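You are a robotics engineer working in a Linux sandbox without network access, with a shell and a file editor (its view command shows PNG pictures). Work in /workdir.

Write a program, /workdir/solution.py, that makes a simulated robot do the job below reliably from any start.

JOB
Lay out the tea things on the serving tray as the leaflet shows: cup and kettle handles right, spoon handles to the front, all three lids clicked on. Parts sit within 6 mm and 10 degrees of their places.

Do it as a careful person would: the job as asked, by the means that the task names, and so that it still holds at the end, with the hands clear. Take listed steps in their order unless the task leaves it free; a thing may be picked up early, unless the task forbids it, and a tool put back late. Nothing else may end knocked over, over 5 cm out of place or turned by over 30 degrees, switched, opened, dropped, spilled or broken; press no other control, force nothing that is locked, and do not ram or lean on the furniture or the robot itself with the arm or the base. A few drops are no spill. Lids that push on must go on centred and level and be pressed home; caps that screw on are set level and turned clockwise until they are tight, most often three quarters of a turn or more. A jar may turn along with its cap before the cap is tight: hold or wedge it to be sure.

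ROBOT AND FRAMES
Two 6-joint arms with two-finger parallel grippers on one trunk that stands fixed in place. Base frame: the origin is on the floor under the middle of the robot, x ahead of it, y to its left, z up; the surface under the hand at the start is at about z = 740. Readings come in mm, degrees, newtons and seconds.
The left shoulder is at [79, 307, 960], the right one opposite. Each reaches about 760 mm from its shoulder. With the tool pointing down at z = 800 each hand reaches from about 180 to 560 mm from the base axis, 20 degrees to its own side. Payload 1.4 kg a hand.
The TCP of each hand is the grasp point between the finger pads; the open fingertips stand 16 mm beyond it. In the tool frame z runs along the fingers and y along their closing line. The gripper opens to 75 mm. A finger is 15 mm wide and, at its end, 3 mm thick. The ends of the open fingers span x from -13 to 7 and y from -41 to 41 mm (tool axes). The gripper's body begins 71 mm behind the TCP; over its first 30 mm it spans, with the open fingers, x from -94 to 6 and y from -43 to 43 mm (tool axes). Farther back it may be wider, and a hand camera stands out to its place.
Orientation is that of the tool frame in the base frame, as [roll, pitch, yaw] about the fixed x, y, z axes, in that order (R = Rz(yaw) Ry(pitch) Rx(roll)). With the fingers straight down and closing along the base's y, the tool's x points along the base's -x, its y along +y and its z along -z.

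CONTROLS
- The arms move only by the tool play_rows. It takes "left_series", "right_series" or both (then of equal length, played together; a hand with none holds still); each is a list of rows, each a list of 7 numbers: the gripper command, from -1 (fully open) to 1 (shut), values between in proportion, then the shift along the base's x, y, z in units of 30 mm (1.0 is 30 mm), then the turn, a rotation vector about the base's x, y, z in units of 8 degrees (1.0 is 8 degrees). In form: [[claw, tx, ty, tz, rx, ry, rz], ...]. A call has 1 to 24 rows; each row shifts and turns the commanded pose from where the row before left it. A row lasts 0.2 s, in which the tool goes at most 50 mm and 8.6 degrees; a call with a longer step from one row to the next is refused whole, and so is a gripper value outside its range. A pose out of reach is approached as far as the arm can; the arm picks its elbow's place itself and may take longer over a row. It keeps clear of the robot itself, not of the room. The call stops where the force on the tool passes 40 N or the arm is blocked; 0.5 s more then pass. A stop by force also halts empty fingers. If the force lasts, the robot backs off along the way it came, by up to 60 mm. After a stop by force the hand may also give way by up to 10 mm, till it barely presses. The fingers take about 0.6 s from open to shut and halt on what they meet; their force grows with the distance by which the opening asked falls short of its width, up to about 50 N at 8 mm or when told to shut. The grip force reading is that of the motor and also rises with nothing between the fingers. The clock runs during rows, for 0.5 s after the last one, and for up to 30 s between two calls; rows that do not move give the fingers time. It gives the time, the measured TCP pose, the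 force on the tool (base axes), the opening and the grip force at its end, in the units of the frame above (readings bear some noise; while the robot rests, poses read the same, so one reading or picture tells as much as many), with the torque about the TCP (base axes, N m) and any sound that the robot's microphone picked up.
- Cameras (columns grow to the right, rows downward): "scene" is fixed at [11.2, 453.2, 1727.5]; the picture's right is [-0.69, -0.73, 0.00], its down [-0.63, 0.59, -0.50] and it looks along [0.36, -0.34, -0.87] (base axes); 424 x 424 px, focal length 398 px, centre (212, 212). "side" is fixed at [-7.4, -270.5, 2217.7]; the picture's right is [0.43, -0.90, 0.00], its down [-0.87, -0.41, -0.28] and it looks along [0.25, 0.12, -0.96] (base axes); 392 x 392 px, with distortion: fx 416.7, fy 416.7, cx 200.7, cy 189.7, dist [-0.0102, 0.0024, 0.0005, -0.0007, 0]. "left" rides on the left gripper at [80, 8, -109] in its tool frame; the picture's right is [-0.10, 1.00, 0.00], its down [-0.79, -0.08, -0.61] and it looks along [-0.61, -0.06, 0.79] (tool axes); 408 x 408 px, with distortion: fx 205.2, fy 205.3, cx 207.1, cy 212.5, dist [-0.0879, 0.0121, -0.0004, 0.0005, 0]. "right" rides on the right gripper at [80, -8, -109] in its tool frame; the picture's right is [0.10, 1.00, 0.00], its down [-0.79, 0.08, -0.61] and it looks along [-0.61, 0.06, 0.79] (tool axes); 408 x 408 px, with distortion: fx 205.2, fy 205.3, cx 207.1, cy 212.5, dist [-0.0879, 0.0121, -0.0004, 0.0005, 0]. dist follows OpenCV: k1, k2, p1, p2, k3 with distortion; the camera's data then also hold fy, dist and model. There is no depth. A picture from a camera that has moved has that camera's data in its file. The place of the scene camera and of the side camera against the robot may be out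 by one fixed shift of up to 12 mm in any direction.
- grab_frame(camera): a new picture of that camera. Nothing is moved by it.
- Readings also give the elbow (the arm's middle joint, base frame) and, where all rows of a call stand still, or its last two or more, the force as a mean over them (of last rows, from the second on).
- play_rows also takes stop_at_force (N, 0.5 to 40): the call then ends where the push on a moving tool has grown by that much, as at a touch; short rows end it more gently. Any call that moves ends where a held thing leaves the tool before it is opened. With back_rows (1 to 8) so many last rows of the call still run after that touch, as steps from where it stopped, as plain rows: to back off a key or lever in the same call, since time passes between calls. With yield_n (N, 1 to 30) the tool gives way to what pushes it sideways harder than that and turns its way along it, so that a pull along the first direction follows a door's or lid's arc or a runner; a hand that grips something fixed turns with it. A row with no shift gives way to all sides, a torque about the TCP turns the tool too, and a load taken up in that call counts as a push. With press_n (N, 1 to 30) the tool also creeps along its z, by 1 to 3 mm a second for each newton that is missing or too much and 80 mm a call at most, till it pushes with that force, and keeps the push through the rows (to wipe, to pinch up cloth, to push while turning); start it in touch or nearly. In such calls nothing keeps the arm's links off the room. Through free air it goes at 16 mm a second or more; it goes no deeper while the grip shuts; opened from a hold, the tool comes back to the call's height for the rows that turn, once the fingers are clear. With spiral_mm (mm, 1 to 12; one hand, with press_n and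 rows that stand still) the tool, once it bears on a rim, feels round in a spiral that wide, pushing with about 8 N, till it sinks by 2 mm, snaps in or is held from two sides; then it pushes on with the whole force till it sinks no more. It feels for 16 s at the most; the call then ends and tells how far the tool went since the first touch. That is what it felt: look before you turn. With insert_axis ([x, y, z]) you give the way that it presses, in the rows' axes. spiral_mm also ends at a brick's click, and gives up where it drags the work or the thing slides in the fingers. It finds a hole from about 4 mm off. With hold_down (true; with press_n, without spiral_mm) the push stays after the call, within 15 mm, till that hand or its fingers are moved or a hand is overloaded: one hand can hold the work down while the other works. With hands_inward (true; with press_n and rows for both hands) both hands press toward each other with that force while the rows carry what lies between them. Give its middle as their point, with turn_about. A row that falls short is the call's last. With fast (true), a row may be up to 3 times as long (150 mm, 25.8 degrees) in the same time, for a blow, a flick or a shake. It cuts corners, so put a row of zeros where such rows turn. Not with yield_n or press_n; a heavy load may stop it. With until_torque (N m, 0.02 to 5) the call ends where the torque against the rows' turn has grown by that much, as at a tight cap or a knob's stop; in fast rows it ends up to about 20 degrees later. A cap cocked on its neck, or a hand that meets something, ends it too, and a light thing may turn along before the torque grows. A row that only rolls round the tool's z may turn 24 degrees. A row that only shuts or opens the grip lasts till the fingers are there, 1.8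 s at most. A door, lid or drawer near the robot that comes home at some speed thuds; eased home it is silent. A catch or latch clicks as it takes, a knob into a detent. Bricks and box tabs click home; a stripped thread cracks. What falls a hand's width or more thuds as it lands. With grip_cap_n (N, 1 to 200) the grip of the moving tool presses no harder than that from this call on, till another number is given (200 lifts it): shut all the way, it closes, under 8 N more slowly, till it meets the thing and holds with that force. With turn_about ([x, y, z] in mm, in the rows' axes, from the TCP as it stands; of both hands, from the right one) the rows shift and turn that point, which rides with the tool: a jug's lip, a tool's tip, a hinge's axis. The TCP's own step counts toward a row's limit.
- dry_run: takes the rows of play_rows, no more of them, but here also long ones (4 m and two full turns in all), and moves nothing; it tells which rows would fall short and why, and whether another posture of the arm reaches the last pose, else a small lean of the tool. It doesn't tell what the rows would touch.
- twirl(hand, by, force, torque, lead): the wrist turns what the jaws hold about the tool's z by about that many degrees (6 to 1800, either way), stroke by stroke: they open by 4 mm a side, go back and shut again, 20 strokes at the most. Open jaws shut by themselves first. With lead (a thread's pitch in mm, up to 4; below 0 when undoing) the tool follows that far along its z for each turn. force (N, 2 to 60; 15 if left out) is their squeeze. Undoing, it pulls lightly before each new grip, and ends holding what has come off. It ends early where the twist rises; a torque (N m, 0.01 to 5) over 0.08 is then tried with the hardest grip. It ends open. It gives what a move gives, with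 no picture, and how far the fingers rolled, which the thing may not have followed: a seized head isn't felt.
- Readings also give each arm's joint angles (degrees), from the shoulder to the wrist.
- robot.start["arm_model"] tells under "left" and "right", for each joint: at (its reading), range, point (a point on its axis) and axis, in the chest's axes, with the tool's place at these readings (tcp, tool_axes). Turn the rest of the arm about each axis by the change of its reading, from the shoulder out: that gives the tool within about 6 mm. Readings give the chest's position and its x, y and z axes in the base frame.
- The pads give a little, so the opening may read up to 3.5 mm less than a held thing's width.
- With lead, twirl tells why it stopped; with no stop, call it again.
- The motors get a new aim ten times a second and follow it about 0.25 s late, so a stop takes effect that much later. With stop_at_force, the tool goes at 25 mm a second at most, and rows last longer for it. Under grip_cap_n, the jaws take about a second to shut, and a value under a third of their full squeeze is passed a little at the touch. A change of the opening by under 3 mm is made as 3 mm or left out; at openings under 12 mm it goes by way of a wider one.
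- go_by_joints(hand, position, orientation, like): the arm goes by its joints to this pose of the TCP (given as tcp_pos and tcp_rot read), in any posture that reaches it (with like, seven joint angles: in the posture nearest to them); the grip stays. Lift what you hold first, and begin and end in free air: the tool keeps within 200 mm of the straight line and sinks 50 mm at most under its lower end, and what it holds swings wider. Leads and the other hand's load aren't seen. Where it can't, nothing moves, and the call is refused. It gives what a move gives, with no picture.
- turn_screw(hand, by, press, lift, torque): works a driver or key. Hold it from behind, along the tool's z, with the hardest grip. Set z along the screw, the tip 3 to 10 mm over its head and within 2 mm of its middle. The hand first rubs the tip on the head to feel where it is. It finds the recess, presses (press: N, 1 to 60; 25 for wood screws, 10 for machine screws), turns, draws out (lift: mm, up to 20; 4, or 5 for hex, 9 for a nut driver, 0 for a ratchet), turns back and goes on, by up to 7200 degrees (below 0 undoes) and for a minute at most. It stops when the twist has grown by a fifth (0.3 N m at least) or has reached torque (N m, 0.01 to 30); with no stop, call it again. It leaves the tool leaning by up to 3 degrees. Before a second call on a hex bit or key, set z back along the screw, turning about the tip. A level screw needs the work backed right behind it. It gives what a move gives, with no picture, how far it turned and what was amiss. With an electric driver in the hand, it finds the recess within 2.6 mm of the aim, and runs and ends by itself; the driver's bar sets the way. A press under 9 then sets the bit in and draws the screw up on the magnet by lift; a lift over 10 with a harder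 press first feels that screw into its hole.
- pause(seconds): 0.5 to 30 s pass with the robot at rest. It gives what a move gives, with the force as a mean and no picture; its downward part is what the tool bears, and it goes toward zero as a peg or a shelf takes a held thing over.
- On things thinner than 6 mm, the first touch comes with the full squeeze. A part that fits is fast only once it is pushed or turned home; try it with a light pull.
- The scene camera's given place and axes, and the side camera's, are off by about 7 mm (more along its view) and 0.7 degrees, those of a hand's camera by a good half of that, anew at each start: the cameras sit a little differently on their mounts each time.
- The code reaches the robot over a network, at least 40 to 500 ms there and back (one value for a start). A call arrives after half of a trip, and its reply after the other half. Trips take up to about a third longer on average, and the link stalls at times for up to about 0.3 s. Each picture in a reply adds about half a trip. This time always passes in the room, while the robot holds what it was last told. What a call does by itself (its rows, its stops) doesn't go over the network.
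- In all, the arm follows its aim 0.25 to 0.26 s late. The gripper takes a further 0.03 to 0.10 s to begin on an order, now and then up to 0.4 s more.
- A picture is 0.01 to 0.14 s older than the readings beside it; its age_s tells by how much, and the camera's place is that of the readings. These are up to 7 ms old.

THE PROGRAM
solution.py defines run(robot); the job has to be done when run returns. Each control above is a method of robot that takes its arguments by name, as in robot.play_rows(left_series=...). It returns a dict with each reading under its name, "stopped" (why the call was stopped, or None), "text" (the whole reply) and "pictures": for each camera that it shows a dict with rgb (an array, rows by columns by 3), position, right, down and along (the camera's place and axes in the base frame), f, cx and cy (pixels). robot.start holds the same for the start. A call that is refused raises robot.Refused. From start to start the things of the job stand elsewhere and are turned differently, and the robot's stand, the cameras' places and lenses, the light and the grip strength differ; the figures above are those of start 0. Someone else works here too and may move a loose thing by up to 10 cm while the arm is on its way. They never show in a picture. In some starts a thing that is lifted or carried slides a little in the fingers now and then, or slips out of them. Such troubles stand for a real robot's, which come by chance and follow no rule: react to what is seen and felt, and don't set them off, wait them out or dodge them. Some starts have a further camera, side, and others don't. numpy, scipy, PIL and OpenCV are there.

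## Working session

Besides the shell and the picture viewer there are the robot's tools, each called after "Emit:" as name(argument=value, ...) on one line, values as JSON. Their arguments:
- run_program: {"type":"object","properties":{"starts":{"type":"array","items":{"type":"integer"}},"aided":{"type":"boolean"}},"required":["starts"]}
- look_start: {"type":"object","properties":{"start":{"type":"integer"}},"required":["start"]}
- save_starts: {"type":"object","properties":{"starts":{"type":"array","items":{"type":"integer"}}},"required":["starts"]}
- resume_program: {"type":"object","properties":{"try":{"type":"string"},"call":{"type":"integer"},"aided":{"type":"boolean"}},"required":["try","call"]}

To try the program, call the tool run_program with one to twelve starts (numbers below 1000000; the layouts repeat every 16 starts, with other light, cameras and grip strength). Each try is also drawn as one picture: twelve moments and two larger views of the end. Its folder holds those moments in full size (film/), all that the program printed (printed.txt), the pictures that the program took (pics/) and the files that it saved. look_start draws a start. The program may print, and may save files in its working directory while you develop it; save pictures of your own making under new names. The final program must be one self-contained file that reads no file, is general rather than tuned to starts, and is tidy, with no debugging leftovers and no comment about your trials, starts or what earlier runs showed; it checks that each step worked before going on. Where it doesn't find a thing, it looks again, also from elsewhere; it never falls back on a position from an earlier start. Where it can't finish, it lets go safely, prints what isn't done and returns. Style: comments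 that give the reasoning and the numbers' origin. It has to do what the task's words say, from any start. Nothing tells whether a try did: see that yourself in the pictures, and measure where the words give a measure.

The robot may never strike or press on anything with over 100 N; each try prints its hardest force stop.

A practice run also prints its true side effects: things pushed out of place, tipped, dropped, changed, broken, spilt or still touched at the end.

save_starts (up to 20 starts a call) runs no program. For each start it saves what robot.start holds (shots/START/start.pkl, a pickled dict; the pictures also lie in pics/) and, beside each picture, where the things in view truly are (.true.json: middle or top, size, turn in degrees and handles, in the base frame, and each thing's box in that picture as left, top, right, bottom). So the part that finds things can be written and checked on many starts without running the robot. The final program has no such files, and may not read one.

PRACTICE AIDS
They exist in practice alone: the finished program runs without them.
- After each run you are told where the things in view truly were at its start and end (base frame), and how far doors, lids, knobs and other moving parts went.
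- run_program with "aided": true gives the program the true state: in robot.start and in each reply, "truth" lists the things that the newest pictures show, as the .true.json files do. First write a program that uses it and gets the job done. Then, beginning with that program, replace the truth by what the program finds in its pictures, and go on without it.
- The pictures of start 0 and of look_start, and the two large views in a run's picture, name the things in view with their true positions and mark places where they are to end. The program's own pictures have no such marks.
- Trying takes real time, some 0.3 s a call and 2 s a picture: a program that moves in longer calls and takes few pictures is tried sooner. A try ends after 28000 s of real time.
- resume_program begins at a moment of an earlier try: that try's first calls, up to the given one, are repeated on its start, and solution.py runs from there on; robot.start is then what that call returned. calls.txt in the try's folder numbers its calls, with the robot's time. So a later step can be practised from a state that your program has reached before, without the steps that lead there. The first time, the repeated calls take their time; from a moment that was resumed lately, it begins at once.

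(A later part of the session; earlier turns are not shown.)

Emit:
run_program(starts=[1000,1001,1002,1003,1004,1005,1006,1007,1008,1009,1010,1011])

```text
start 1000: the program ran to its end; ended at 1422 s after 815 calls; force stops 0; side effects: none; picture: runs/046_start1000/film.png
truly, at the start (base frame, mm): serving tray middle [334.0, -10.0, 749.0], turned -91.0 degrees; small guest kettle middle [421.0, 396.0, 810.0], turned -86.0 degrees; small fluted glass middle [248.0, 439.0, 790.0], turned -86.0 degrees; banded napkin pack middle [271.0, 331.0, 777.0], turned 4.0 degrees; rimmed cork coaster middle [367.0, -569.0, 746.0], turned 38.0 degrees; round napkin stand middle [730.0, -564.0, 768.0], turned 22.0 degrees; blue-rimmed saucer middle [203.0, -326.0, 748.0], turned -85.0 degrees; blue-banded cup middle [354.0, -316.0, 771.0], turned -150.0 degrees; black-handled spoon middle [542.0, -91.0, 745.0], turned 3.0 degrees; blue-rimmed saucer middle [225.0, -499.0, 748.0], turned -99.0 degrees; blue-banded cup middle [361.0, -417.0, 771.0], turned 157.0 degrees; black-handled spoon middle [591.0, -118.0, 745.0], turned 0.0 degrees; pink tea tub middle [595.0, -423.0, 760.0], turned 175.0 degrees; tea bag pack middle [679.0, -344.0, 757.0], turned -97.0 degrees; pink sugar tub middle [493.0, -351.0, 760.0], turned 41.0 degrees; sugar sachet pack middle [559.0, -250.0, 757.0], turned -115.0 degrees
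truly, at the end (base frame, mm): serving tray middle [332.0, -12.0, 749.0], turned -90.0 degrees; small guest kettle middle [402.0, -167.0, 812.0], turned -89.0 degrees; small fluted glass middle [232.0, -174.0, 798.0], turned 112.0 degrees; banded napkin pack middle [271.0, 331.0, 777.0], turned 4.0 degrees; rimmed cork coaster middle [232.0, -174.0, 752.0], turned 114.0 degrees; round napkin stand middle [775.0, -583.0, 768.0], turned -39.0 degrees; blue-rimmed saucer middle [253.0, 136.0, 754.0], turned -63.0 degrees; blue-banded cup middle [254.0, -43.0, 782.0], turned -91.0 degrees; black-handled spoon middle [253.0, 53.0, 751.0], turned -90.0 degrees; blue-rimmed saucer middle [255.0, -31.0, 754.0], turned -179.0 degrees; blue-banded cup middle [253.0, 122.0, 782.0], turned -90.0 degrees; black-handled spoon middle [254.0, -111.0, 751.0], turned -90.0 degrees; pink tea tub middle [420.0, 53.0, 766.0], turned -90.0 degrees; tea bag pack middle [418.0, 53.0, 767.0], turned -90.0 degrees; pink sugar tub middle [418.0, -27.0, 766.0], turned 91.0 degrees; sugar sachet pack middle [419.0, -28.0, 767.0], turned -88.0 degrees
The stand needs another go: the jaws missed it
Not done: the stand (stand): the stand is out of reach
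Not done: the napkin pack (napkins): it isn't in its place

start 1001: the program ran to its end; ended at 1608 s after 822 calls; force stops 0; side effects: none; picture: runs/046_start1001/film.png
truly, at the start (base frame, mm): serving tray middle [375.0, 79.0, 749.0], turned -90.0 degrees; small guest kettle middle [451.0, 543.0, 810.0], turned -74.0 degrees; small fluted glass middle [272.0, 549.0, 790.0], turned -74.0 degrees; banded napkin pack middle [318.0, 448.0, 777.0], turned 16.0 degrees; rimmed cork coaster middle [418.0, -520.0, 746.0], turned 164.0 degrees; round napkin stand middle [665.0, -464.0, 768.0], turned -177.0 degrees; blue-rimmed saucer middle [270.0, -245.0, 748.0], turned -80.0 degrees; blue-banded cup middle [404.0, -216.0, 771.0], turned -150.0 degrees; black-handled spoon middle [590.0, -7.0, 745.0], turned 2.0 degrees; blue-rimmed saucer middle [273.0, -389.0, 748.0], turned -95.0 degrees; blue-banded cup middle [403.0, -364.0, 771.0], turned 6.0 degrees; black-handled spoon middle [641.0, 18.0, 745.0], turned -2.0 degrees; pink tea tub middle [516.0, -185.0, 760.0], turned -92.0 degrees; tea bag pack middle [659.0, -140.0, 757.0], turned 109.0 degrees; pink sugar tub middle [531.0, -275.0, 760.0], turned 10.0 degrees; sugar sachet pack middle [633.0, -306.0, 757.0], turned -72.0 degrees
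truly, at the end (base frame, mm): serving tray middle [376.0, 78.0, 749.0], turned -90.0 degrees; small guest kettle middle [447.0, -75.0, 812.0], turned -90.0 degrees; small fluted glass middle [277.0, -84.0, 798.0], turned -16.0 degrees; banded napkin pack middle [465.0, 239.0, 787.0], turned -90.0 degrees; rimmed cork coaster middle [275.0, -85.0, 752.0], turned 126.0 degrees; round napkin stand middle [464.0, 238.0, 774.0], turned -90.0 degrees; blue-rimmed saucer middle [298.0, 60.0, 754.0], turned -62.0 degrees; blue-banded cup middle [299.0, 213.0, 782.0], turned -90.0 degrees; black-handled spoon middle [300.0, 143.0, 751.0], turned -90.0 degrees; blue-rimmed saucer middle [299.0, 225.0, 754.0], turned -81.0 degrees; blue-banded cup middle [298.0, 50.0, 782.0], turned -95.0 degrees; black-handled spoon middle [297.0, -23.0, 751.0], turned -91.0 degrees; pink tea tub middle [466.0, 144.0, 766.0], turned -90.0 degrees; tea bag pack middle [463.0, 143.0, 767.0], turned 90.0 degrees; pink sugar tub middle [465.0, 66.0, 766.0], turned 90.0 degrees; sugar sachet pack middle [464.0, 67.0, 767.0], turned -90.0 degrees
The tray is laid.

start 1002: the program ran to its end; ended at 1572 s after 842 calls; force stops 0; side effects: none; picture: runs/046_start1002/film.png
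truly, at the start (base frame, mm): serving tray middle [311.0, -6.0, 749.0], turned -85.0 degrees; small guest kettle middle [509.0, 419.0, 810.0], turned -92.0 degrees; small fluted glass middle [341.0, 482.0, 790.0], turned -92.0 degrees; banded napkin pack middle [352.0, 372.0, 777.0], turned -2.0 degrees; rimmed cork coaster middle [370.0, -595.0, 746.0], turned -124.0 degrees; round napkin stand middle [704.0, -554.0, 768.0], turned -10.0 degrees; blue-rimmed saucer middle [221.0, -330.0, 748.0], turned -84.0 degrees; blue-banded cup middle [354.0, -316.0, 771.0], turned -150.0 degrees; black-handled spoon middle [523.0, -128.0, 745.0], turned -11.0 degrees; blue-rimmed saucer middle [220.0, -531.0, 748.0], turned -108.0 degrees; blue-banded cup middle [359.0, -454.0, 771.0], turned 162.0 degrees; black-handled spoon middle [592.0, -53.0, 745.0], turned 8.0 degrees; pink tea tub middle [553.0, -237.0, 760.0], turned 98.0 degrees; tea bag pack middle [525.0, -359.0, 757.0], turned 84.0 degrees; pink sugar tub middle [738.0, -266.0, 760.0], turned -105.0 degrees; sugar sachet pack middle [708.0, -426.0, 757.0], turned 18.0 degrees
truly, at the end (base frame, mm): serving tray middle [308.0, -15.0, 749.0], turned -83.0 degrees; small guest kettle middle [400.0, -158.0, 812.0], turned -83.0 degrees; small fluted glass middle [227.0, -189.0, 798.0], turned 82.0 degrees; banded napkin pack middle [378.0, 153.0, 787.0], turned -89.0 degrees; rimmed cork coaster middle [228.0, -187.0, 752.0], turned 17.0 degrees; round napkin stand middle [378.0, 151.0, 774.0], turned 92.0 degrees; blue-rimmed saucer middle [216.0, 120.0, 754.0], turned -41.0 degrees; blue-banded cup middle [218.0, 109.0, 782.0], turned -85.0 degrees; black-handled spoon middle [223.0, 41.0, 751.0], turned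 -83.0 degrees; blue-rimmed saucer middle [232.0, -45.0, 754.0], turned -179.0 degrees; blue-banded cup middle [232.0, -57.0, 782.0], turned -82.0 degrees; black-handled spoon middle [241.0, -124.0, 751.0], turned -82.0 degrees; pink tea tub middle [386.0, 61.0, 766.0], turned 97.0 degrees; tea bag pack middle [384.0, 61.0, 767.0], turned 98.0 degrees; pink sugar tub middle [395.0, -19.0, 766.0], turned -83.0 degrees; sugar sachet pack middle [395.0, -22.0, 767.0], turned 97.0 degrees
The saucer needs another go: the jaws missed it
The tray is laid.

start 1003: the program ran to its end; ended at 1209 s after 774 calls; force stops 0; side effects: none; picture: runs/046_start1003/film.png
truly, at the start (base frame, mm): serving tray middle [337.0, 42.0, 749.0], turned -91.0 degrees; small guest kettle middle [439.0, 421.0, 810.0], turned -97.0 degrees; small fluted glass middle [277.0, 498.0, 790.0], turned -97.0 degrees; banded napkin pack middle [279.0, 387.0, 777.0], turned -7.0 degrees; rimmed cork coaster middle [360.0, -490.0, 746.0], turned -163.0 degrees; round napkin stand middle [653.0, -511.0, 768.0], turned 54.0 degrees; blue-rimmed saucer middle [221.0, -262.0, 748.0], turned -99.0 degrees; blue-banded cup middle [353.0, -235.0, 771.0], turned -9.0 degrees; black-handled spoon middle [529.0, 19.0, 745.0], turned 0.0 degrees; blue-rimmed saucer middle [204.0, -420.0, 748.0], turned -97.0 degrees; blue-banded cup middle [361.0, -361.0, 771.0], turned 160.0 degrees; black-handled spoon middle [567.0, -110.0, 745.0], turned 0.0 degrees; pink tea tub middle [701.0, -368.0, 760.0], turned 176.0 degrees; tea bag pack middle [444.0, -235.0, 757.0], turned 175.0 degrees; pink sugar tub middle [539.0, -321.0, 760.0], turned 34.0 degrees; sugar sachet pack middle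 [685.0, -258.0, 757.0], turned 123.0 degrees
truly, at the end (base frame, mm): serving tray middle [337.0, 42.0, 749.0], turned -91.0 degrees; small guest kettle middle [405.0, -115.0, 812.0], turned -91.0 degrees; small fluted glass middle [236.0, -120.0, 798.0], turned 83.0 degrees; banded napkin pack middle [427.0, 199.0, 787.0], turned -92.0 degrees; rimmed cork coaster middle [235.0, -121.0, 752.0], turned -1.0 degrees; round napkin stand middle [428.0, 197.0, 774.0], turned 89.0 degrees; blue-rimmed saucer middle [265.0, 190.0, 754.0], turned -129.0 degrees; blue-banded cup middle [262.0, 11.0, 782.0], turned -92.0 degrees; black-handled spoon middle [262.0, 107.0, 751.0], turned -90.0 degrees; blue-rimmed saucer middle [262.0, 25.0, 754.0], turned -111.0 degrees; blue-banded cup middle [266.0, 179.0, 782.0], turned -89.0 degrees; black-handled spoon middle [259.0, -58.0, 751.0], turned -92.0 degrees; pink tea tub middle [428.0, 103.0, 766.0], turned -90.0 degrees; tea bag pack middle [425.0, 103.0, 767.0], turned 90.0 degrees; pink sugar tub middle [426.0, 25.0, 766.0], turned 88.0 degrees; sugar sachet pack middle [424.0, 24.0, 767.0], turned 87.0 degrees
The sugar tub needs another go: stopped in row 6 (right hand): the held thing left the tool; the commanded pose is now the measured one
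The coaster needs another go: the fingers have come down on something
The tray is laid.

start 1004: the program ran to its end; ended at 1984 s after 988 calls; force stops 0; side effects: none; picture: runs/046_start1004/film.png
truly, at the start (base frame, mm): serving tray middle [368.0, 134.0, 749.0], turned -84.0 degrees; small guest kettle middle [506.0, 540.0, 810.0], turned -91.0 degrees; small fluted glass middle [337.0, 599.0, 790.0], turned -91.0 degrees; banded napkin pack middle [350.0, 489.0, 777.0], turned -1.0 degrees; rimmed cork coaster middle [413.0, -428.0, 746.0], turned -101.0 degrees; round napkin stand middle [715.0, -449.0, 768.0], turned -112.0 degrees; blue-rimmed saucer middle [252.0, -233.0, 748.0], turned -95.0 degrees; blue-banded cup middle [414.0, -212.0, 771.0], turned -157.0 degrees; black-handled spoon middle [586.0, 108.0, 745.0], turned -7.0 degrees; blue-rimmed saucer middle [271.0, -477.0, 748.0], turned 98.0 degrees; blue-banded cup middle [419.0, -321.0, 771.0], turned 32.0 degrees; black-handled spoon middle [584.0, -41.0, 745.0], turned -12.0 degrees; pink tea tub middle [553.0, -204.0, 760.0], turned -76.0 degrees; tea bag pack middle [784.0, -217.0, 757.0], turned -45.0 degrees; pink sugar tub middle [572.0, -296.0, 760.0], turned -86.0 degrees; sugar sachet pack middle [673.0, -224.0, 757.0], turned 62.0 degrees
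truly, at the end (base frame, mm): serving tray middle [368.0, 133.0, 749.0], turned -84.0 degrees; small guest kettle middle [453.0, -12.0, 812.0], turned -84.0 degrees; small fluted glass middle [285.0, -39.0, 798.0], turned -66.0 degrees; banded napkin pack middle [439.0, 298.0, 787.0], turned -85.0 degrees; rimmed cork coaster middle [287.0, -37.0, 752.0], turned 92.0 degrees; round napkin stand middle [440.0, 297.0, 774.0], turned 96.0 degrees; blue-rimmed saucer middle [277.0, 271.0, 754.0], turned -118.0 degrees; blue-banded cup middle [278.0, 262.0, 782.0], turned -81.0 degrees; black-handled spoon middle [284.0, 189.0, 751.0], turned -84.0 degrees; blue-rimmed saucer middle [294.0, 105.0, 754.0], turned -34.0 degrees; blue-banded cup middle [295.0, 94.0, 782.0], turned -84.0 degrees; black-handled spoon middle [300.0, 23.0, 751.0], turned -85.0 degrees; pink tea tub middle [451.0, 205.0, 766.0], turned 96.0 degrees; tea bag pack middle [455.0, 206.0, 767.0], turned -85.0 degrees; pink sugar tub middle [457.0, 128.0, 766.0], turned -85.0 degrees; sugar sachet pack middle [454.0, 128.0, 767.0], turned 97.0 degrees
The sweet needs another go: it isn't there
The sweet needs another go: the jaws missed it
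The sweet needs another go: the jaws missed it
The sweet needs another go: stopped in row 4 (right hand): the held thing left the tool; the commanded pose is now the measured one
The sweet needs another go: it slipped out
The tray is laid.

start 1005: the program ran to its end; ended at 1262 s after 725 calls; force stops 0; side effects: none; picture: runs/046_start1005/film.png
truly, at the start (base frame, mm): serving tray middle [336.0, 51.0, 749.0], turned -89.0 degrees; small guest kettle middle [473.0, 480.0, 810.0], turned -87.0 degrees; small fluted glass middle [300.0, 526.0, 790.0], turned -87.0 degrees; banded napkin pack middle [321.0, 417.0, 777.0], turned 3.0 degrees; rimmed cork coaster middle [340.0, -496.0, 746.0], turned 150.0 degrees; round napkin stand middle [674.0, -518.0, 768.0], turned -165.0 degrees; blue-rimmed saucer middle [216.0, -258.0, 748.0], turned -84.0 degrees; blue-banded cup middle [367.0, -246.0, 771.0], turned -149.0 degrees; black-handled spoon middle [529.0, -34.0, 745.0], turned 1.0 degrees; blue-rimmed saucer middle [205.0, -470.0, 748.0], turned -89.0 degrees; blue-banded cup middle [355.0, -354.0, 771.0], turned 176.0 degrees; black-handled spoon middle [592.0, -23.0, 745.0], turned -1.0 degrees; pink tea tub middle [642.0, -337.0, 760.0], turned -111.0 degrees; tea bag pack middle [557.0, -246.0, 757.0], turned 83.0 degrees; pink sugar tub middle [480.0, -320.0, 760.0], turned -78.0 degrees; sugar sachet pack middle [547.0, -165.0, 757.0], turned 82.0 degrees
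truly, at the end (base frame, mm): serving tray middle [334.0, 48.0, 749.0], turned -89.0 degrees; small guest kettle middle [409.0, -101.0, 812.0], turned -89.0 degrees; small fluted glass middle [240.0, -118.0, 798.0], turned -24.0 degrees; banded napkin pack middle [415.0, 208.0, 787.0], turned -88.0 degrees; rimmed cork coaster middle [238.0, -117.0, 752.0], turned -42.0 degrees; round napkin stand middle [416.0, 207.0, 774.0], turned -88.0 degrees; blue-rimmed saucer middle [256.0, 192.0, 754.0], turned -113.0 degrees; blue-banded cup middle [258.0, 16.0, 782.0], turned -89.0 degrees; black-handled spoon middle [256.0, 112.0, 751.0], turned -88.0 degrees; blue-rimmed saucer middle [258.0, 29.0, 754.0], turned -58.0 degrees; blue-banded cup middle [255.0, 182.0, 782.0], turned -88.0 degrees; black-handled spoon middle [259.0, -55.0, 751.0], turned -89.0 degrees; pink tea tub middle [421.0, 116.0, 766.0], turned -89.0 degrees; tea bag pack middle [419.0, 116.0, 767.0], turned 91.0 degrees; pink sugar tub middle [424.0, 37.0, 766.0], turned -89.0 degrees; sugar sachet pack middle [423.0, 35.0, 767.0], turned 92.0 degrees
The tray is laid.

start 1006: the program ran to its end; ended at 1336 s after 772 calls; force stops 0; side effects: none; picture: runs/046_start1006/film.png
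truly, at the start (base frame, mm): serving tray middle [307.0, 32.0, 749.0], turned -88.0 degrees; small guest kettle middle [507.0, 495.0, 810.0], turned -66.0 degrees; small fluted glass middle [329.0, 477.0, 790.0], turned -66.0 degrees; banded napkin pack middle [388.0, 383.0, 777.0], turned 24.0 degrees; rimmed cork coaster middle [337.0, -512.0, 746.0], turned 180.0 degrees; round napkin stand middle [616.0, -438.0, 768.0], turned 153.0 degrees; blue-rimmed saucer middle [202.0, -310.0, 748.0], turned -89.0 degrees; blue-banded cup middle [361.0, -272.0, 771.0], turned -149.0 degrees; black-handled spoon middle [508.0, 4.0, 745.0], turned 8.0 degrees; blue-rimmed saucer middle [214.0, -465.0, 748.0], turned -93.0 degrees; blue-banded cup middle [352.0, -399.0, 771.0], turned -176.0 degrees; black-handled spoon middle [561.0, 11.0, 745.0], turned -2.0 degrees; pink tea tub middle [492.0, -242.0, 760.0], turned -88.0 degrees; tea bag pack middle [618.0, -227.0, 757.0], turned 92.0 degrees; pink sugar tub middle [479.0, -321.0, 760.0], turned -97.0 degrees; sugar sachet pack middle [606.0, -317.0, 757.0], turned -110.0 degrees
truly, at the end (base frame, mm): serving tray middle [307.0, 32.0, 749.0], turned -88.0 degrees; small guest kettle middle [384.0, -117.0, 812.0], turned -88.0 degrees; small fluted glass middle [215.0, -135.0, 798.0], turned -108.0 degrees; banded napkin pack middle [388.0, 195.0, 787.0], turned -86.0 degrees; rimmed cork coaster middle [214.0, -137.0, 752.0], turned -85.0 degrees; round napkin stand middle [387.0, 196.0, 774.0], turned -88.0 degrees; blue-rimmed saucer middle [230.0, 13.0, 754.0], turned -97.0 degrees; blue-banded cup middle [231.0, -2.0, 782.0], turned -89.0 degrees; black-handled spoon middle [227.0, 92.0, 751.0], turned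 -87.0 degrees; blue-rimmed saucer middle [224.0, 175.0, 754.0], turned -20.0 degrees; blue-banded cup middle [225.0, 164.0, 782.0], turned -88.0 degrees; black-handled spoon middle [235.0, -73.0, 751.0], turned -88.0 degrees; pink tea tub middle [391.0, 102.0, 766.0], turned -88.0 degrees; tea bag pack middle [390.0, 101.0, 767.0], turned 94.0 degrees; pink sugar tub middle [396.0, 22.0, 766.0], turned -87.0 degrees; sugar sachet pack middle [392.0, 24.0, 767.0], turned -87.0 degrees
The tea lid needs another go: it isn't there
The tray is laid.

start 1007: the program ran to its end; ended at 1403 s after 776 calls; force stops 0; side effects: none; picture: runs/046_start1007/film.png
truly, at the start (base frame, mm): serving tray middle [321.0, 43.0, 749.0], turned -87.0 degrees; small guest kettle middle [468.0, 454.0, 810.0], turned -92.0 degrees; small fluted glass middle [300.0, 516.0, 790.0], turned -92.0 degrees; banded napkin pack middle [312.0, 405.0, 777.0], turned -2.0 degrees; rimmed cork coaster middle [362.0, -462.0, 746.0], turned -99.0 degrees; round napkin stand middle [719.0, -437.0, 768.0], turned -140.0 degrees; blue-rimmed saucer middle [215.0, -289.0, 748.0], turned -93.0 degrees; blue-banded cup middle [377.0, -256.0, 771.0], turned -163.0 degrees; black-handled spoon middle [524.0, -22.0, 745.0], turned -1.0 degrees; blue-rimmed saucer middle [249.0, -505.0, 748.0], turned -178.0 degrees; blue-banded cup middle [353.0, -360.0, 771.0], turned 155.0 degrees; black-handled spoon middle [594.0, -37.0, 745.0], turned -6.0 degrees; pink tea tub middle [574.0, -251.0, 760.0], turned -84.0 degrees; tea bag pack middle [685.0, -162.0, 757.0], turned 160.0 degrees; pink sugar tub middle [520.0, -337.0, 760.0], turned -74.0 degrees; sugar sachet pack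 middle [554.0, -163.0, 757.0], turned -172.0 degrees
truly, at the end (base frame, mm): serving tray middle [320.0, 41.0, 749.0], turned -87.0 degrees; small guest kettle middle [403.0, -106.0, 812.0], turned -86.0 degrees; small fluted glass middle [232.0, -126.0, 798.0], turned -28.0 degrees; banded napkin pack middle [396.0, 207.0, 787.0], turned -85.0 degrees; rimmed cork coaster middle [230.0, -128.0, 752.0], turned -48.0 degrees; round napkin stand middle [397.0, 205.0, 774.0], turned -86.0 degrees; blue-rimmed saucer middle [246.0, 19.0, 754.0], turned -87.0 degrees; blue-banded cup middle [246.0, 6.0, 782.0], turned -90.0 degrees; black-handled spoon middle [238.0, 100.0, 751.0], turned -87.0 degrees; blue-rimmed saucer middle [235.0, 184.0, 754.0], turned -95.0 degrees; blue-banded cup middle [236.0, 172.0, 782.0], turned -87.0 degrees; black-handled spoon middle [247.0, -64.0, 751.0], turned -87.0 degrees; pink tea tub middle [405.0, 111.0, 766.0], turned -85.0 degrees; tea bag pack middle [405.0, 114.0, 767.0], turned -84.0 degrees; pink sugar tub middle [409.0, 34.0, 766.0], turned -87.0 degrees; sugar sachet pack middle [407.0, 35.0, 767.0], turned 94.0 degrees
The tray is laid.

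start 1008: the program ran to its end; ended at 1370 s after 860 calls; force stops 0; side effects: none; picture: runs/046_start1008/film.png
truly, at the start (base frame, mm): serving tray middle [318.0, 43.0, 749.0], turned -92.0 degrees; small guest kettle middle [434.0, 428.0, 810.0], turned -85.0 degrees; small fluted glass middle [259.0, 469.0, 790.0], turned -85.0 degrees; banded napkin pack middle [284.0, 360.0, 777.0], turned 5.0 degrees; rimmed cork coaster middle [397.0, -573.0, 746.0], turned -120.0 degrees; round napkin stand middle [696.0, -489.0, 768.0], turned -65.0 degrees; blue-rimmed saucer middle [222.0, -326.0, 748.0], turned -87.0 degrees; blue-banded cup middle [371.0, -247.0, 771.0], turned -170.0 degrees; black-handled spoon middle [530.0, 4.0, 745.0], turned 16.0 degrees; blue-rimmed saucer middle [237.0, -500.0, 748.0], turned -70.0 degrees; blue-banded cup middle [355.0, -354.0, 771.0], turned -172.0 degrees; black-handled spoon middle [587.0, -22.0, 745.0], turned -3.0 degrees; pink tea tub middle [516.0, -266.0, 760.0], turned -93.0 degrees; tea bag pack middle [719.0, -348.0, 757.0], turned 26.0 degrees; pink sugar tub middle [463.0, -342.0, 760.0], turned -100.0 degrees; sugar sachet pack middle [551.0, -172.0, 757.0], turned 165.0 degrees
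truly, at the end (base frame, mm): serving tray middle [319.0, 43.0, 749.0], turned -92.0 degrees; small guest kettle middle [386.0, -113.0, 812.0], turned -92.0 degrees; small fluted glass middle [215.0, -118.0, 798.0], turned -40.0 degrees; banded napkin pack middle [413.0, 196.0, 787.0], turned -94.0 degrees; rimmed cork coaster middle [216.0, -120.0, 752.0], turned -139.0 degrees; round napkin stand middle [412.0, 198.0, 774.0], turned 87.0 degrees; blue-rimmed saucer middle [240.0, 23.0, 755.0], turned -103.0 degrees; blue-banded cup middle [241.0, 13.0, 783.0], turned -92.0 degrees; black-handled spoon middle [244.0, 109.0, 751.0], turned -92.0 degrees; blue-rimmed saucer middle [247.0, 190.0, 754.0], turned -8.0 degrees; blue-banded cup middle [247.0, 180.0, 782.0], turned -92.0 degrees; black-handled spoon middle [238.0, -53.0, 751.0], turned -92.0 degrees; pink tea tub middle [409.0, 104.0, 766.0], turned -89.0 degrees; tea bag pack middle [407.0, 104.0, 767.0], turned 91.0 degrees; pink sugar tub middle [407.0, 28.0, 766.0], turned -92.0 degrees; wrapped toffee middle [289.0, -119.0, 753.0], turned -93.0 degrees
The sweet needs another go: it isn't there
The tray is laid.

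start 1009: the program ran to its end; ended at 2306 s after 1404 calls; force stops 0; side effects: none; picture: runs/046_start1009/film.png
truly, at the start (base frame, mm): serving tray middle [314.0, 40.0, 749.0], turned -94.0 degrees; small guest kettle middle [431.0, 469.0, 810.0], turned -85.0 degrees; small fluted glass middle [256.0, 509.0, 790.0], turned -85.0 degrees; banded napkin pack middle [282.0, 401.0, 777.0], turned 5.0 degrees; rimmed cork coaster middle [372.0, -513.0, 746.0], turned -16.0 degrees; round napkin stand middle [743.0, -384.0, 768.0], turned 135.0 degrees; blue-rimmed saucer middle [213.0, -304.0, 748.0], turned -82.0 degrees; blue-banded cup middle [356.0, -265.0, 771.0], turned -160.0 degrees; black-handled spoon middle [530.0, -42.0, 745.0], turned 6.0 degrees; blue-rimmed saucer middle [208.0, -453.0, 748.0], turned -85.0 degrees; blue-banded cup middle [370.0, -371.0, 771.0], turned 170.0 degrees; black-handled spoon middle [587.0, -33.0, 745.0], turned -3.0 degrees; pink tea tub middle [611.0, -286.0, 760.0], turned 111.0 degrees; tea bag pack middle [615.0, -168.0, 757.0], turned -132.0 degrees; pink sugar tub middle [478.0, -295.0, 760.0], turned -91.0 degrees; sugar sachet pack middle [745.0, -191.0, 757.0], turned 84.0 degrees
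truly, at the end (base frame, mm): serving tray middle [314.0, 40.0, 749.0], turned -94.0 degrees; small guest kettle middle [375.0, -119.0, 812.0], turned -95.0 degrees; small fluted glass middle [204.0, -115.0, 798.0], turned -43.0 degrees; banded napkin pack middle [411.0, 192.0, 787.0], turned -94.0 degrees; rimmed cork coaster middle [203.0, -115.0, 752.0], turned 101.0 degrees; round napkin stand middle [413.0, 190.0, 774.0], turned -94.0 degrees; blue-rimmed saucer middle [249.0, 192.0, 754.0], turned -74.0 degrees; blue-banded cup middle [238.0, 17.0, 782.0], turned -95.0 degrees; black-handled spoon middle [242.0, 113.0, 751.0], turned -94.0 degrees; blue-rimmed saucer middle [239.0, 27.0, 754.0], turned -64.0 degrees; blue-banded cup middle [250.0, 181.0, 782.0], turned -95.0 degrees; black-handled spoon middle [229.0, -54.0, 751.0], turned -94.0 degrees; pink tea tub middle [447.0, 93.0, 774.0], turned 86.0 degrees; tea bag pack middle [448.0, 94.0, 790.0], turned -93.0 degrees; pink sugar tub middle [401.0, 20.0, 766.0], turned -94.0 degrees; sugar sachet pack middle [400.0, 20.0, 767.0], turned 86.0 degrees
Not done: the tea tub (tea): the tea tub is not to be seen
Not done: the tea pack (tea pack): the tea pack is not to be seen
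Not done: the tea lid (tea lid): it isn't in its place

start 1010: the program ran to its end; ended at 1304 s after 822 calls; force stops 0; side effects: none; picture: runs/046_start1010/film.png
truly, at the start (base frame, mm): serving tray middle [375.0, 58.0, 749.0], turned -93.0 degrees; small guest kettle middle [474.0, 465.0, 810.0], turned -95.0 degrees; small fluted glass middle [310.0, 538.0, 790.0], turned -95.0 degrees; banded napkin pack middle [315.0, 427.0, 777.0], turned -5.0 degrees; rimmed cork coaster middle [398.0, -533.0, 746.0], turned -71.0 degrees; round napkin stand middle [731.0, -436.0, 768.0], turned -34.0 degrees; blue-rimmed saucer middle [276.0, -279.0, 748.0], turned -86.0 degrees; blue-banded cup middle [411.0, -236.0, 771.0], turned -179.0 degrees; black-handled spoon middle [582.0, -46.0, 745.0], turned -10.0 degrees; blue-rimmed saucer middle [264.0, -461.0, 748.0], turned 87.0 degrees; blue-banded cup middle [427.0, -394.0, 771.0], turned 63.0 degrees; black-handled spoon middle [644.0, 2.0, 745.0], turned -5.0 degrees; pink tea tub middle [581.0, -260.0, 760.0], turned -88.0 degrees; tea bag pack middle [605.0, -163.0, 757.0], turned -34.0 degrees; pink sugar tub middle [535.0, -342.0, 760.0], turned -83.0 degrees; sugar sachet pack middle [758.0, -295.0, 757.0], turned -71.0 degrees
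truly, at the end (base frame, mm): serving tray middle [375.0, 59.0, 749.0], turned -93.0 degrees; small guest kettle middle [441.0, -96.0, 812.0], turned -93.0 degrees; small fluted glass middle [267.0, -98.0, 798.0], turned 113.0 degrees; banded napkin pack middle [471.0, 214.0, 787.0], turned -95.0 degrees; rimmed cork coaster middle [269.0, -101.0, 752.0], turned 121.0 degrees; round napkin stand middle [471.0, 213.0, 774.0], turned 86.0 degrees; blue-rimmed saucer middle [297.0, 46.0, 754.0], turned -77.0 degrees; blue-banded cup middle [297.0, 32.0, 782.0], turned -93.0 degrees; black-handled spoon middle [300.0, 128.0, 751.0], turned -92.0 degrees; blue-rimmed saucer middle [307.0, 209.0, 754.0], turned 129.0 degrees; blue-banded cup middle [306.0, 200.0, 782.0], turned -93.0 degrees; black-handled spoon middle [294.0, -38.0, 751.0], turned -94.0 degrees; pink tea tub middle [467.0, 120.0, 766.0], turned -93.0 degrees; tea bag pack middle [466.0, 122.0, 767.0], turned -93.0 degrees; pink sugar tub middle [463.0, 43.0, 766.0], turned -93.0 degrees; sugar sachet pack middle [464.0, 45.0, 767.0], turned -93.0 degrees
The stand needs another go: the fingers have come down on something
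The spoon needs another go: it isn't there
The tray is laid.

start 1011: the program ran to its end; ended at 1818 s after 1034 calls; force stops 0; side effects: none; picture: runs/046_start1011/film.png
truly, at the start (base frame, mm): serving tray middle [302.0, 45.0, 749.0], turned -90.0 degrees; small guest kettle middle [458.0, 501.0, 810.0], turned -81.0 degrees; small fluted glass middle [281.0, 530.0, 790.0], turned -81.0 degrees; banded napkin pack middle [314.0, 423.0, 777.0], turned 9.0 degrees; rimmed cork coaster middle [377.0, -518.0, 746.0], turned 113.0 degrees; round napkin stand middle [635.0, -523.0, 768.0], turned -14.0 degrees; blue-rimmed saucer middle [209.0, -308.0, 748.0], turned -85.0 degrees; blue-banded cup middle [354.0, -266.0, 771.0], turned -150.0 degrees; black-handled spoon middle [518.0, 47.0, 745.0], turned 1.0 degrees; blue-rimmed saucer middle [200.0, -512.0, 748.0], turned -178.0 degrees; blue-banded cup middle [367.0, -404.0, 771.0], turned 175.0 degrees; black-handled spoon middle [566.0, 29.0, 745.0], turned 0.0 degrees; pink tea tub middle [480.0, -283.0, 760.0], turned -92.0 degrees; tea bag pack middle [778.0, -351.0, 757.0], turned 6.0 degrees; pink sugar tub middle [555.0, -168.0, 760.0], turned 6.0 degrees; sugar sachet pack middle [715.0, -249.0, 757.0], turned 158.0 degrees
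truly, at the end (base frame, mm): serving tray middle [296.0, 41.0, 749.0], turned -89.0 degrees; small guest kettle middle [371.0, -111.0, 812.0], turned -89.0 degrees; small fluted glass middle [200.0, -120.0, 798.0], turned -65.0 degrees; banded napkin pack middle [382.0, 200.0, 787.0], turned -88.0 degrees; rimmed cork coaster middle [200.0, -123.0, 752.0], turned -131.0 degrees; round napkin stand middle [381.0, 199.0, 774.0], turned 91.0 degrees; blue-rimmed saucer middle [214.0, 186.0, 754.0], turned -59.0 degrees; blue-banded cup middle [219.0, 10.0, 782.0], turned -90.0 degrees; black-handled spoon middle [218.0, 105.0, 751.0], turned -89.0 degrees; blue-rimmed saucer middle [221.0, 22.0, 754.0], turned 178.0 degrees; blue-banded cup middle [216.0, 175.0, 782.0], turned -90.0 degrees; black-handled spoon middle [224.0, -61.0, 751.0], turned -89.0 degrees; pink tea tub middle [384.0, 106.0, 766.0], turned -89.0 degrees; tea bag pack middle [382.0, 107.0, 767.0], turned 91.0 degrees; pink sugar tub middle [386.0, 30.0, 766.0], turned -88.0 degrees; sugar sachet pack middle [384.0, 27.0, 767.0], turned -88.0 degrees
The sugar pack needs another go: stopped in row 5 (right hand): the held thing left the tool; the commanded pose is now the measured one
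The sugar pack needs another go: stopped in row 6 (right hand): the held thing left the tool; the commanded pose is now the measured one
The saucer needs another go: the jaws missed it
The coaster needs another go: it isn't there
The tray is laid.
```

```bash
cd /workdir; cp solution.py sol_046.py; ls runs/046_start1000 runs/046_start1000/film | head -40; ls runs/046_start1000/pics | wc -l; sed -n 1,5p runs/046_start1000/calls.txt | cut -c1-300
```

```text
runs/046_start1000:
calls.txt
film
film.png
pics
printed.txt
solution.py

runs/046_start1000/film:
00_0s.png
01_44s.png
02_91s.png
03_160s.png
04_244s.png
05_346s.png
06_481s.png
07_660s.png
08_864s.png
09_1069s.png
10_1256s.png
11_1422s.png
408
1 2.4 s go_by_joints
2 4.0 s play_rows
3 5.0 s go_by_joints
4 8.3 s play_rows
5 8.5 s grab_frame
```

View /workdir/runs/046_start1009/film.png

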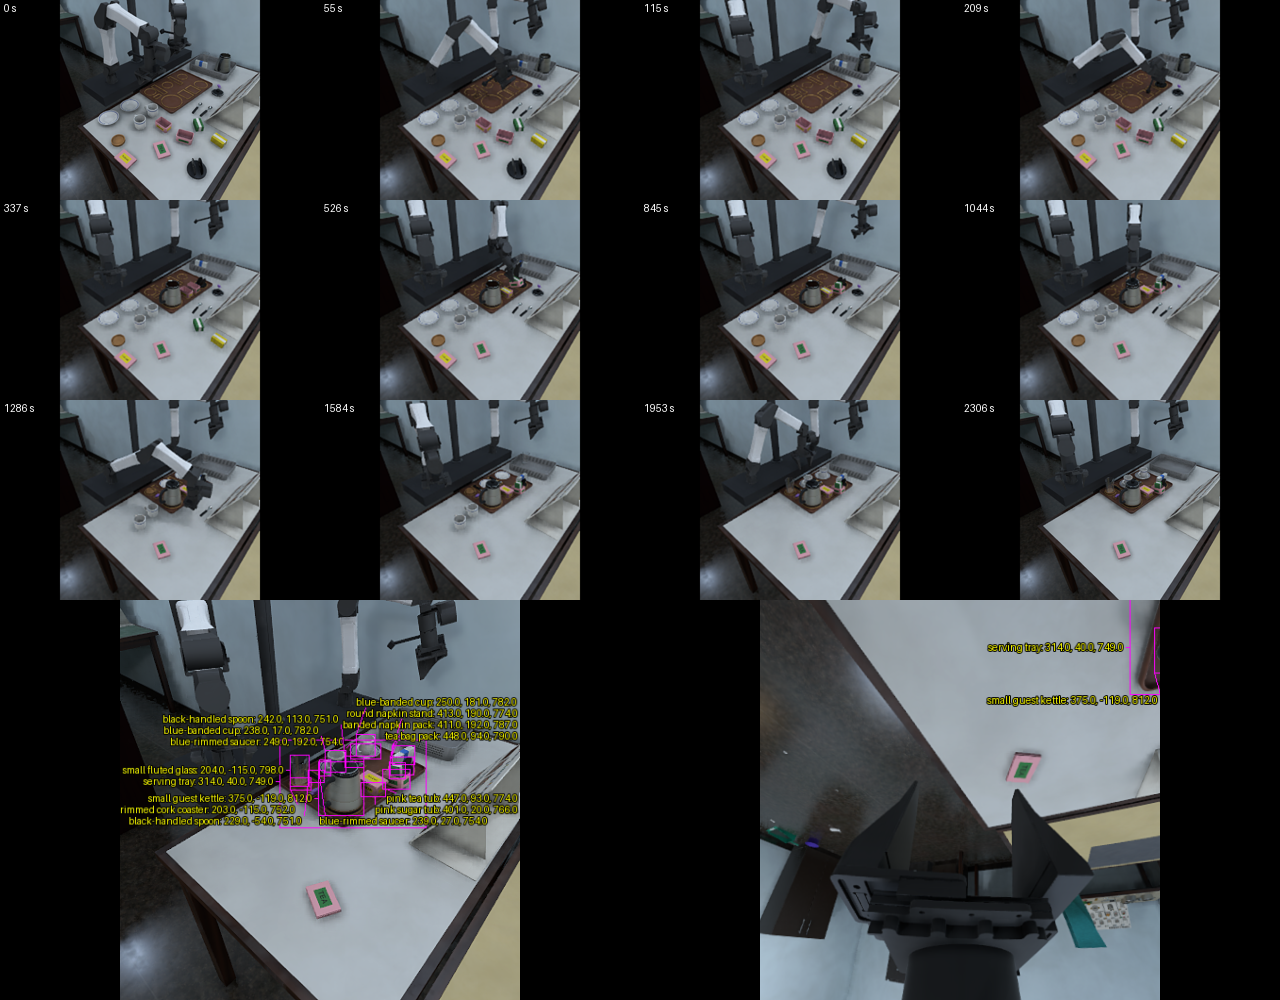

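```bash
cd /workdir && ls runs/046_start1009/pics | sed -n 1,6p; cat runs/046_start1009/pics/*.json | head -c 600; echo; grep -n grab runs/046_start1009/calls.txt | awk '$2>330 && $2<560 {printf "%s(%s) ", $1,$2}'; echo;  grep -n grab runs/046_start1000/calls.txt | awk '$2>100 && $2<330 {printf "%s(%s) ", $1,$2}'
```

```text
000_left.json
000_left.png
000_right.json
000_right.png
000_scene.json
000_scene.png
{"position": [189.7, 49.6, 1100.7], "right": [0.1094, 0.994, 0.0006], "down": [0.7804, -0.0863, 0.6193], "along": [0.6157, -0.0673, -0.7851], "f": 205.2, "cx": 207.1, "cy": 212.5, "fy": 205.3, "dist": [-0.0879, 0.0121, -0.0004, 0.0005, 0], "model": "radial", "age_s": 0.053}{"position": [226.9, -256.7, 1062.1], "right": [-0.1023, 0.9947, 0.0103], "down": [0.7879, 0.0747, 0.6112], "along": [0.6073, 0.0706, -0.7914], "f": 205.2, "cx": 207.1, "cy": 212.5, "fy": 205.3, "dist": [-0.0879, 0.0121, -0.0004, 0.0005, 0], "model": "radial", "age_s": 0.051}{"position": [887.4, -780.3, 1439.1], "right": [0.
182:182(332.9) 185:185(340.5) 187:187(343.4) 190:190(349.5) 192:192(352.7) 196:196(362.8) 204:204(375.4) 207:207(382.1) 217:217(394.5) 220:220(398.4) 223:223(403.6) 234:234(418.9) 236:236(422.9) 248:248(442.6) 250:250(445.5) 253:253(452.7) 255:255(455.2) 258:258(461.7) 261:261(468.9) 263:263(473.1) 265:265(476.3) 266:266(476.5) 268:268(480.0) 271:271(484.7) 278:278(495.1) 280:280(499.2) 290:290(512.9) 292:292(516.2) 301:301(528.5) 303:303(532.0) 305:305(534.4) 315:315(548.2) 
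46:46(101.3) 48:48(105.6) 50:50(109.8) 52:52(114.0) 54:54(118.4) 56:56(121.4) 58:58(124.6) 60:60(127.2) 62:62(129.9) 65:65(135.7) 67:67(138.9) 69:69(142.1) 71:71(145.0) 73:73(148.2) 75:75(151.1) 77:77(153.7) 79:79(156.9) 81:81(159.7) 83:83(162.5) 86:86(190.4) 100:100(213.3) 102:102(216.4) 104:104(219.0) 106:106(223.9) 108:108(227.2) 110:110(230.6) 112:112(233.2) 114:114(236.4) 116:116(241.5) 118:118(244.5) 120:120(247.7) 123:123(255.0) 131:131(266.8) 133:133(272.2) 141:141(282.7) 143:143(285.9) 146:146(291.4) 152:152(302.0) 154:154(306.7) 163:163(318.3) 165:165(321.2) 169:169(329.7) 
```

```bash
cd /workdir && ls runs/046_start1009/pics | sed -n 8,16p; cat > ps.py <<'EOF'
"""ps.py RUN t0 t1 [cols scale]: sheet of the program's pictures between robot times"""
import sys,glob,cv2,numpy as np,os
r,t0,t1=sys.argv[1],float(sys.argv[2]),float(sys.argv[3]);cols=int(sys.argv[4]) if len(sys.argv)>4 else 5;s=float(sys.argv[5]) if len(sys.argv)>5 else .7
g=[l.split() for l in open(f'runs/{r}/calls.txt') if 'grab_frame' in l]
P=[p for p in sorted(glob.glob(f'runs/{r}/pics/*.png'),key=lambda p:int(os.path.basename(p).split('_')[0])) if not os.path.basename(p).startswith('000')]
assert len(P)==len(g),(len(P),len(g))
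ims=[]
for p,l in zip(P,g):
    if t0<=float(l[1])<=t1:
        im=cv2.imread(p)[:300];im=(np.clip(im*(235/np.percentile(im,99))/255,0,1)**.8*255).astype(np.uint8);im=cv2.resize(im,None,fx=s,fy=s,interpolation=cv2.INTER_AREA)
        cv2.putText(im,f"{l[0]} {float(l[1]):.0f}s {p.split('_')[-1][0]}",(3,14),0,.5,(0,0,255),1);ims.append(im)
while len(ims)%cols: ims.append(ims[0]*0)
cv2.imwrite('v/ps.png',np.vstack([np.hstack(ims[k:k+cols]) for k in range(0,len(ims),cols)]))
EOF
python3 ps.py 046_start1009 398 535 5 .65
```

```text
000_side.png
006_right.json
006_right.png
009_right.json
009_right.png
011_right.json
011_right.png
014_right.json
014_right.png
```

View /workdir/v/ps.png

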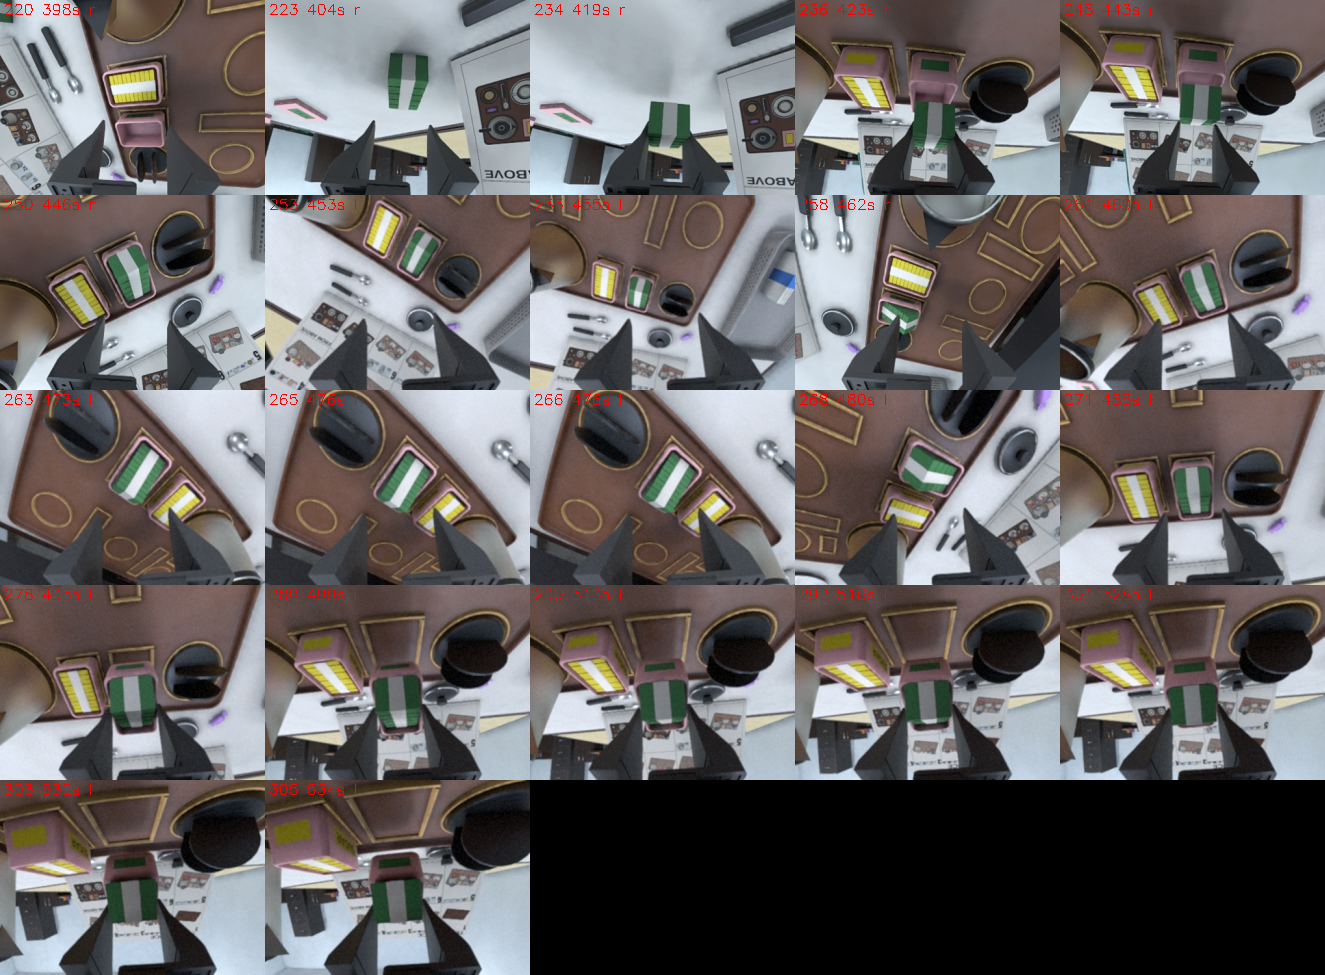

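```bash
cd /workdir && python3 ps.py 046_start1000 185 248 4 .75; sed -n 84,102p runs/046_start1000/calls.txt | tr '\n' ';'; cat runs/046_start1000/pics/087_right.json
```

```text
84 185.9 s go_by_joints;85 190.2 s play_rows;86 190.4 s grab_frame;87 191.8 s play_rows;88 193.1 s play_rows;89 194.2 s play_rows;90 195.2 s play_rows;91 196.3 s play_rows;92 198.2 s play_rows;93 199.3 s play_rows;94 200.4 s play_rows;95 201.5 s play_rows;96 202.6 s play_rows;97 207.9 s play_rows;98 210.2 s play_rows;99 213.2 s play_rows;100 213.3 s grab_frame;101 216.2 s play_rows;102 216.4 s grab_frame;{"position": [316.8, -313.6, 1024.6], "right": [0.2644, 0.9637, 0.0362], "down": [0.7544, -0.2301, 0.6148], "along": [0.6009, -0.1353, -0.7878], "f": 205.2, "cx": 207.1, "cy": 212.5, "fy": 205.3, "dist": [-0.0879, 0.0121, -0.0004, 0.0005, 0], "model": "radial", "age_s": 0.017}
```

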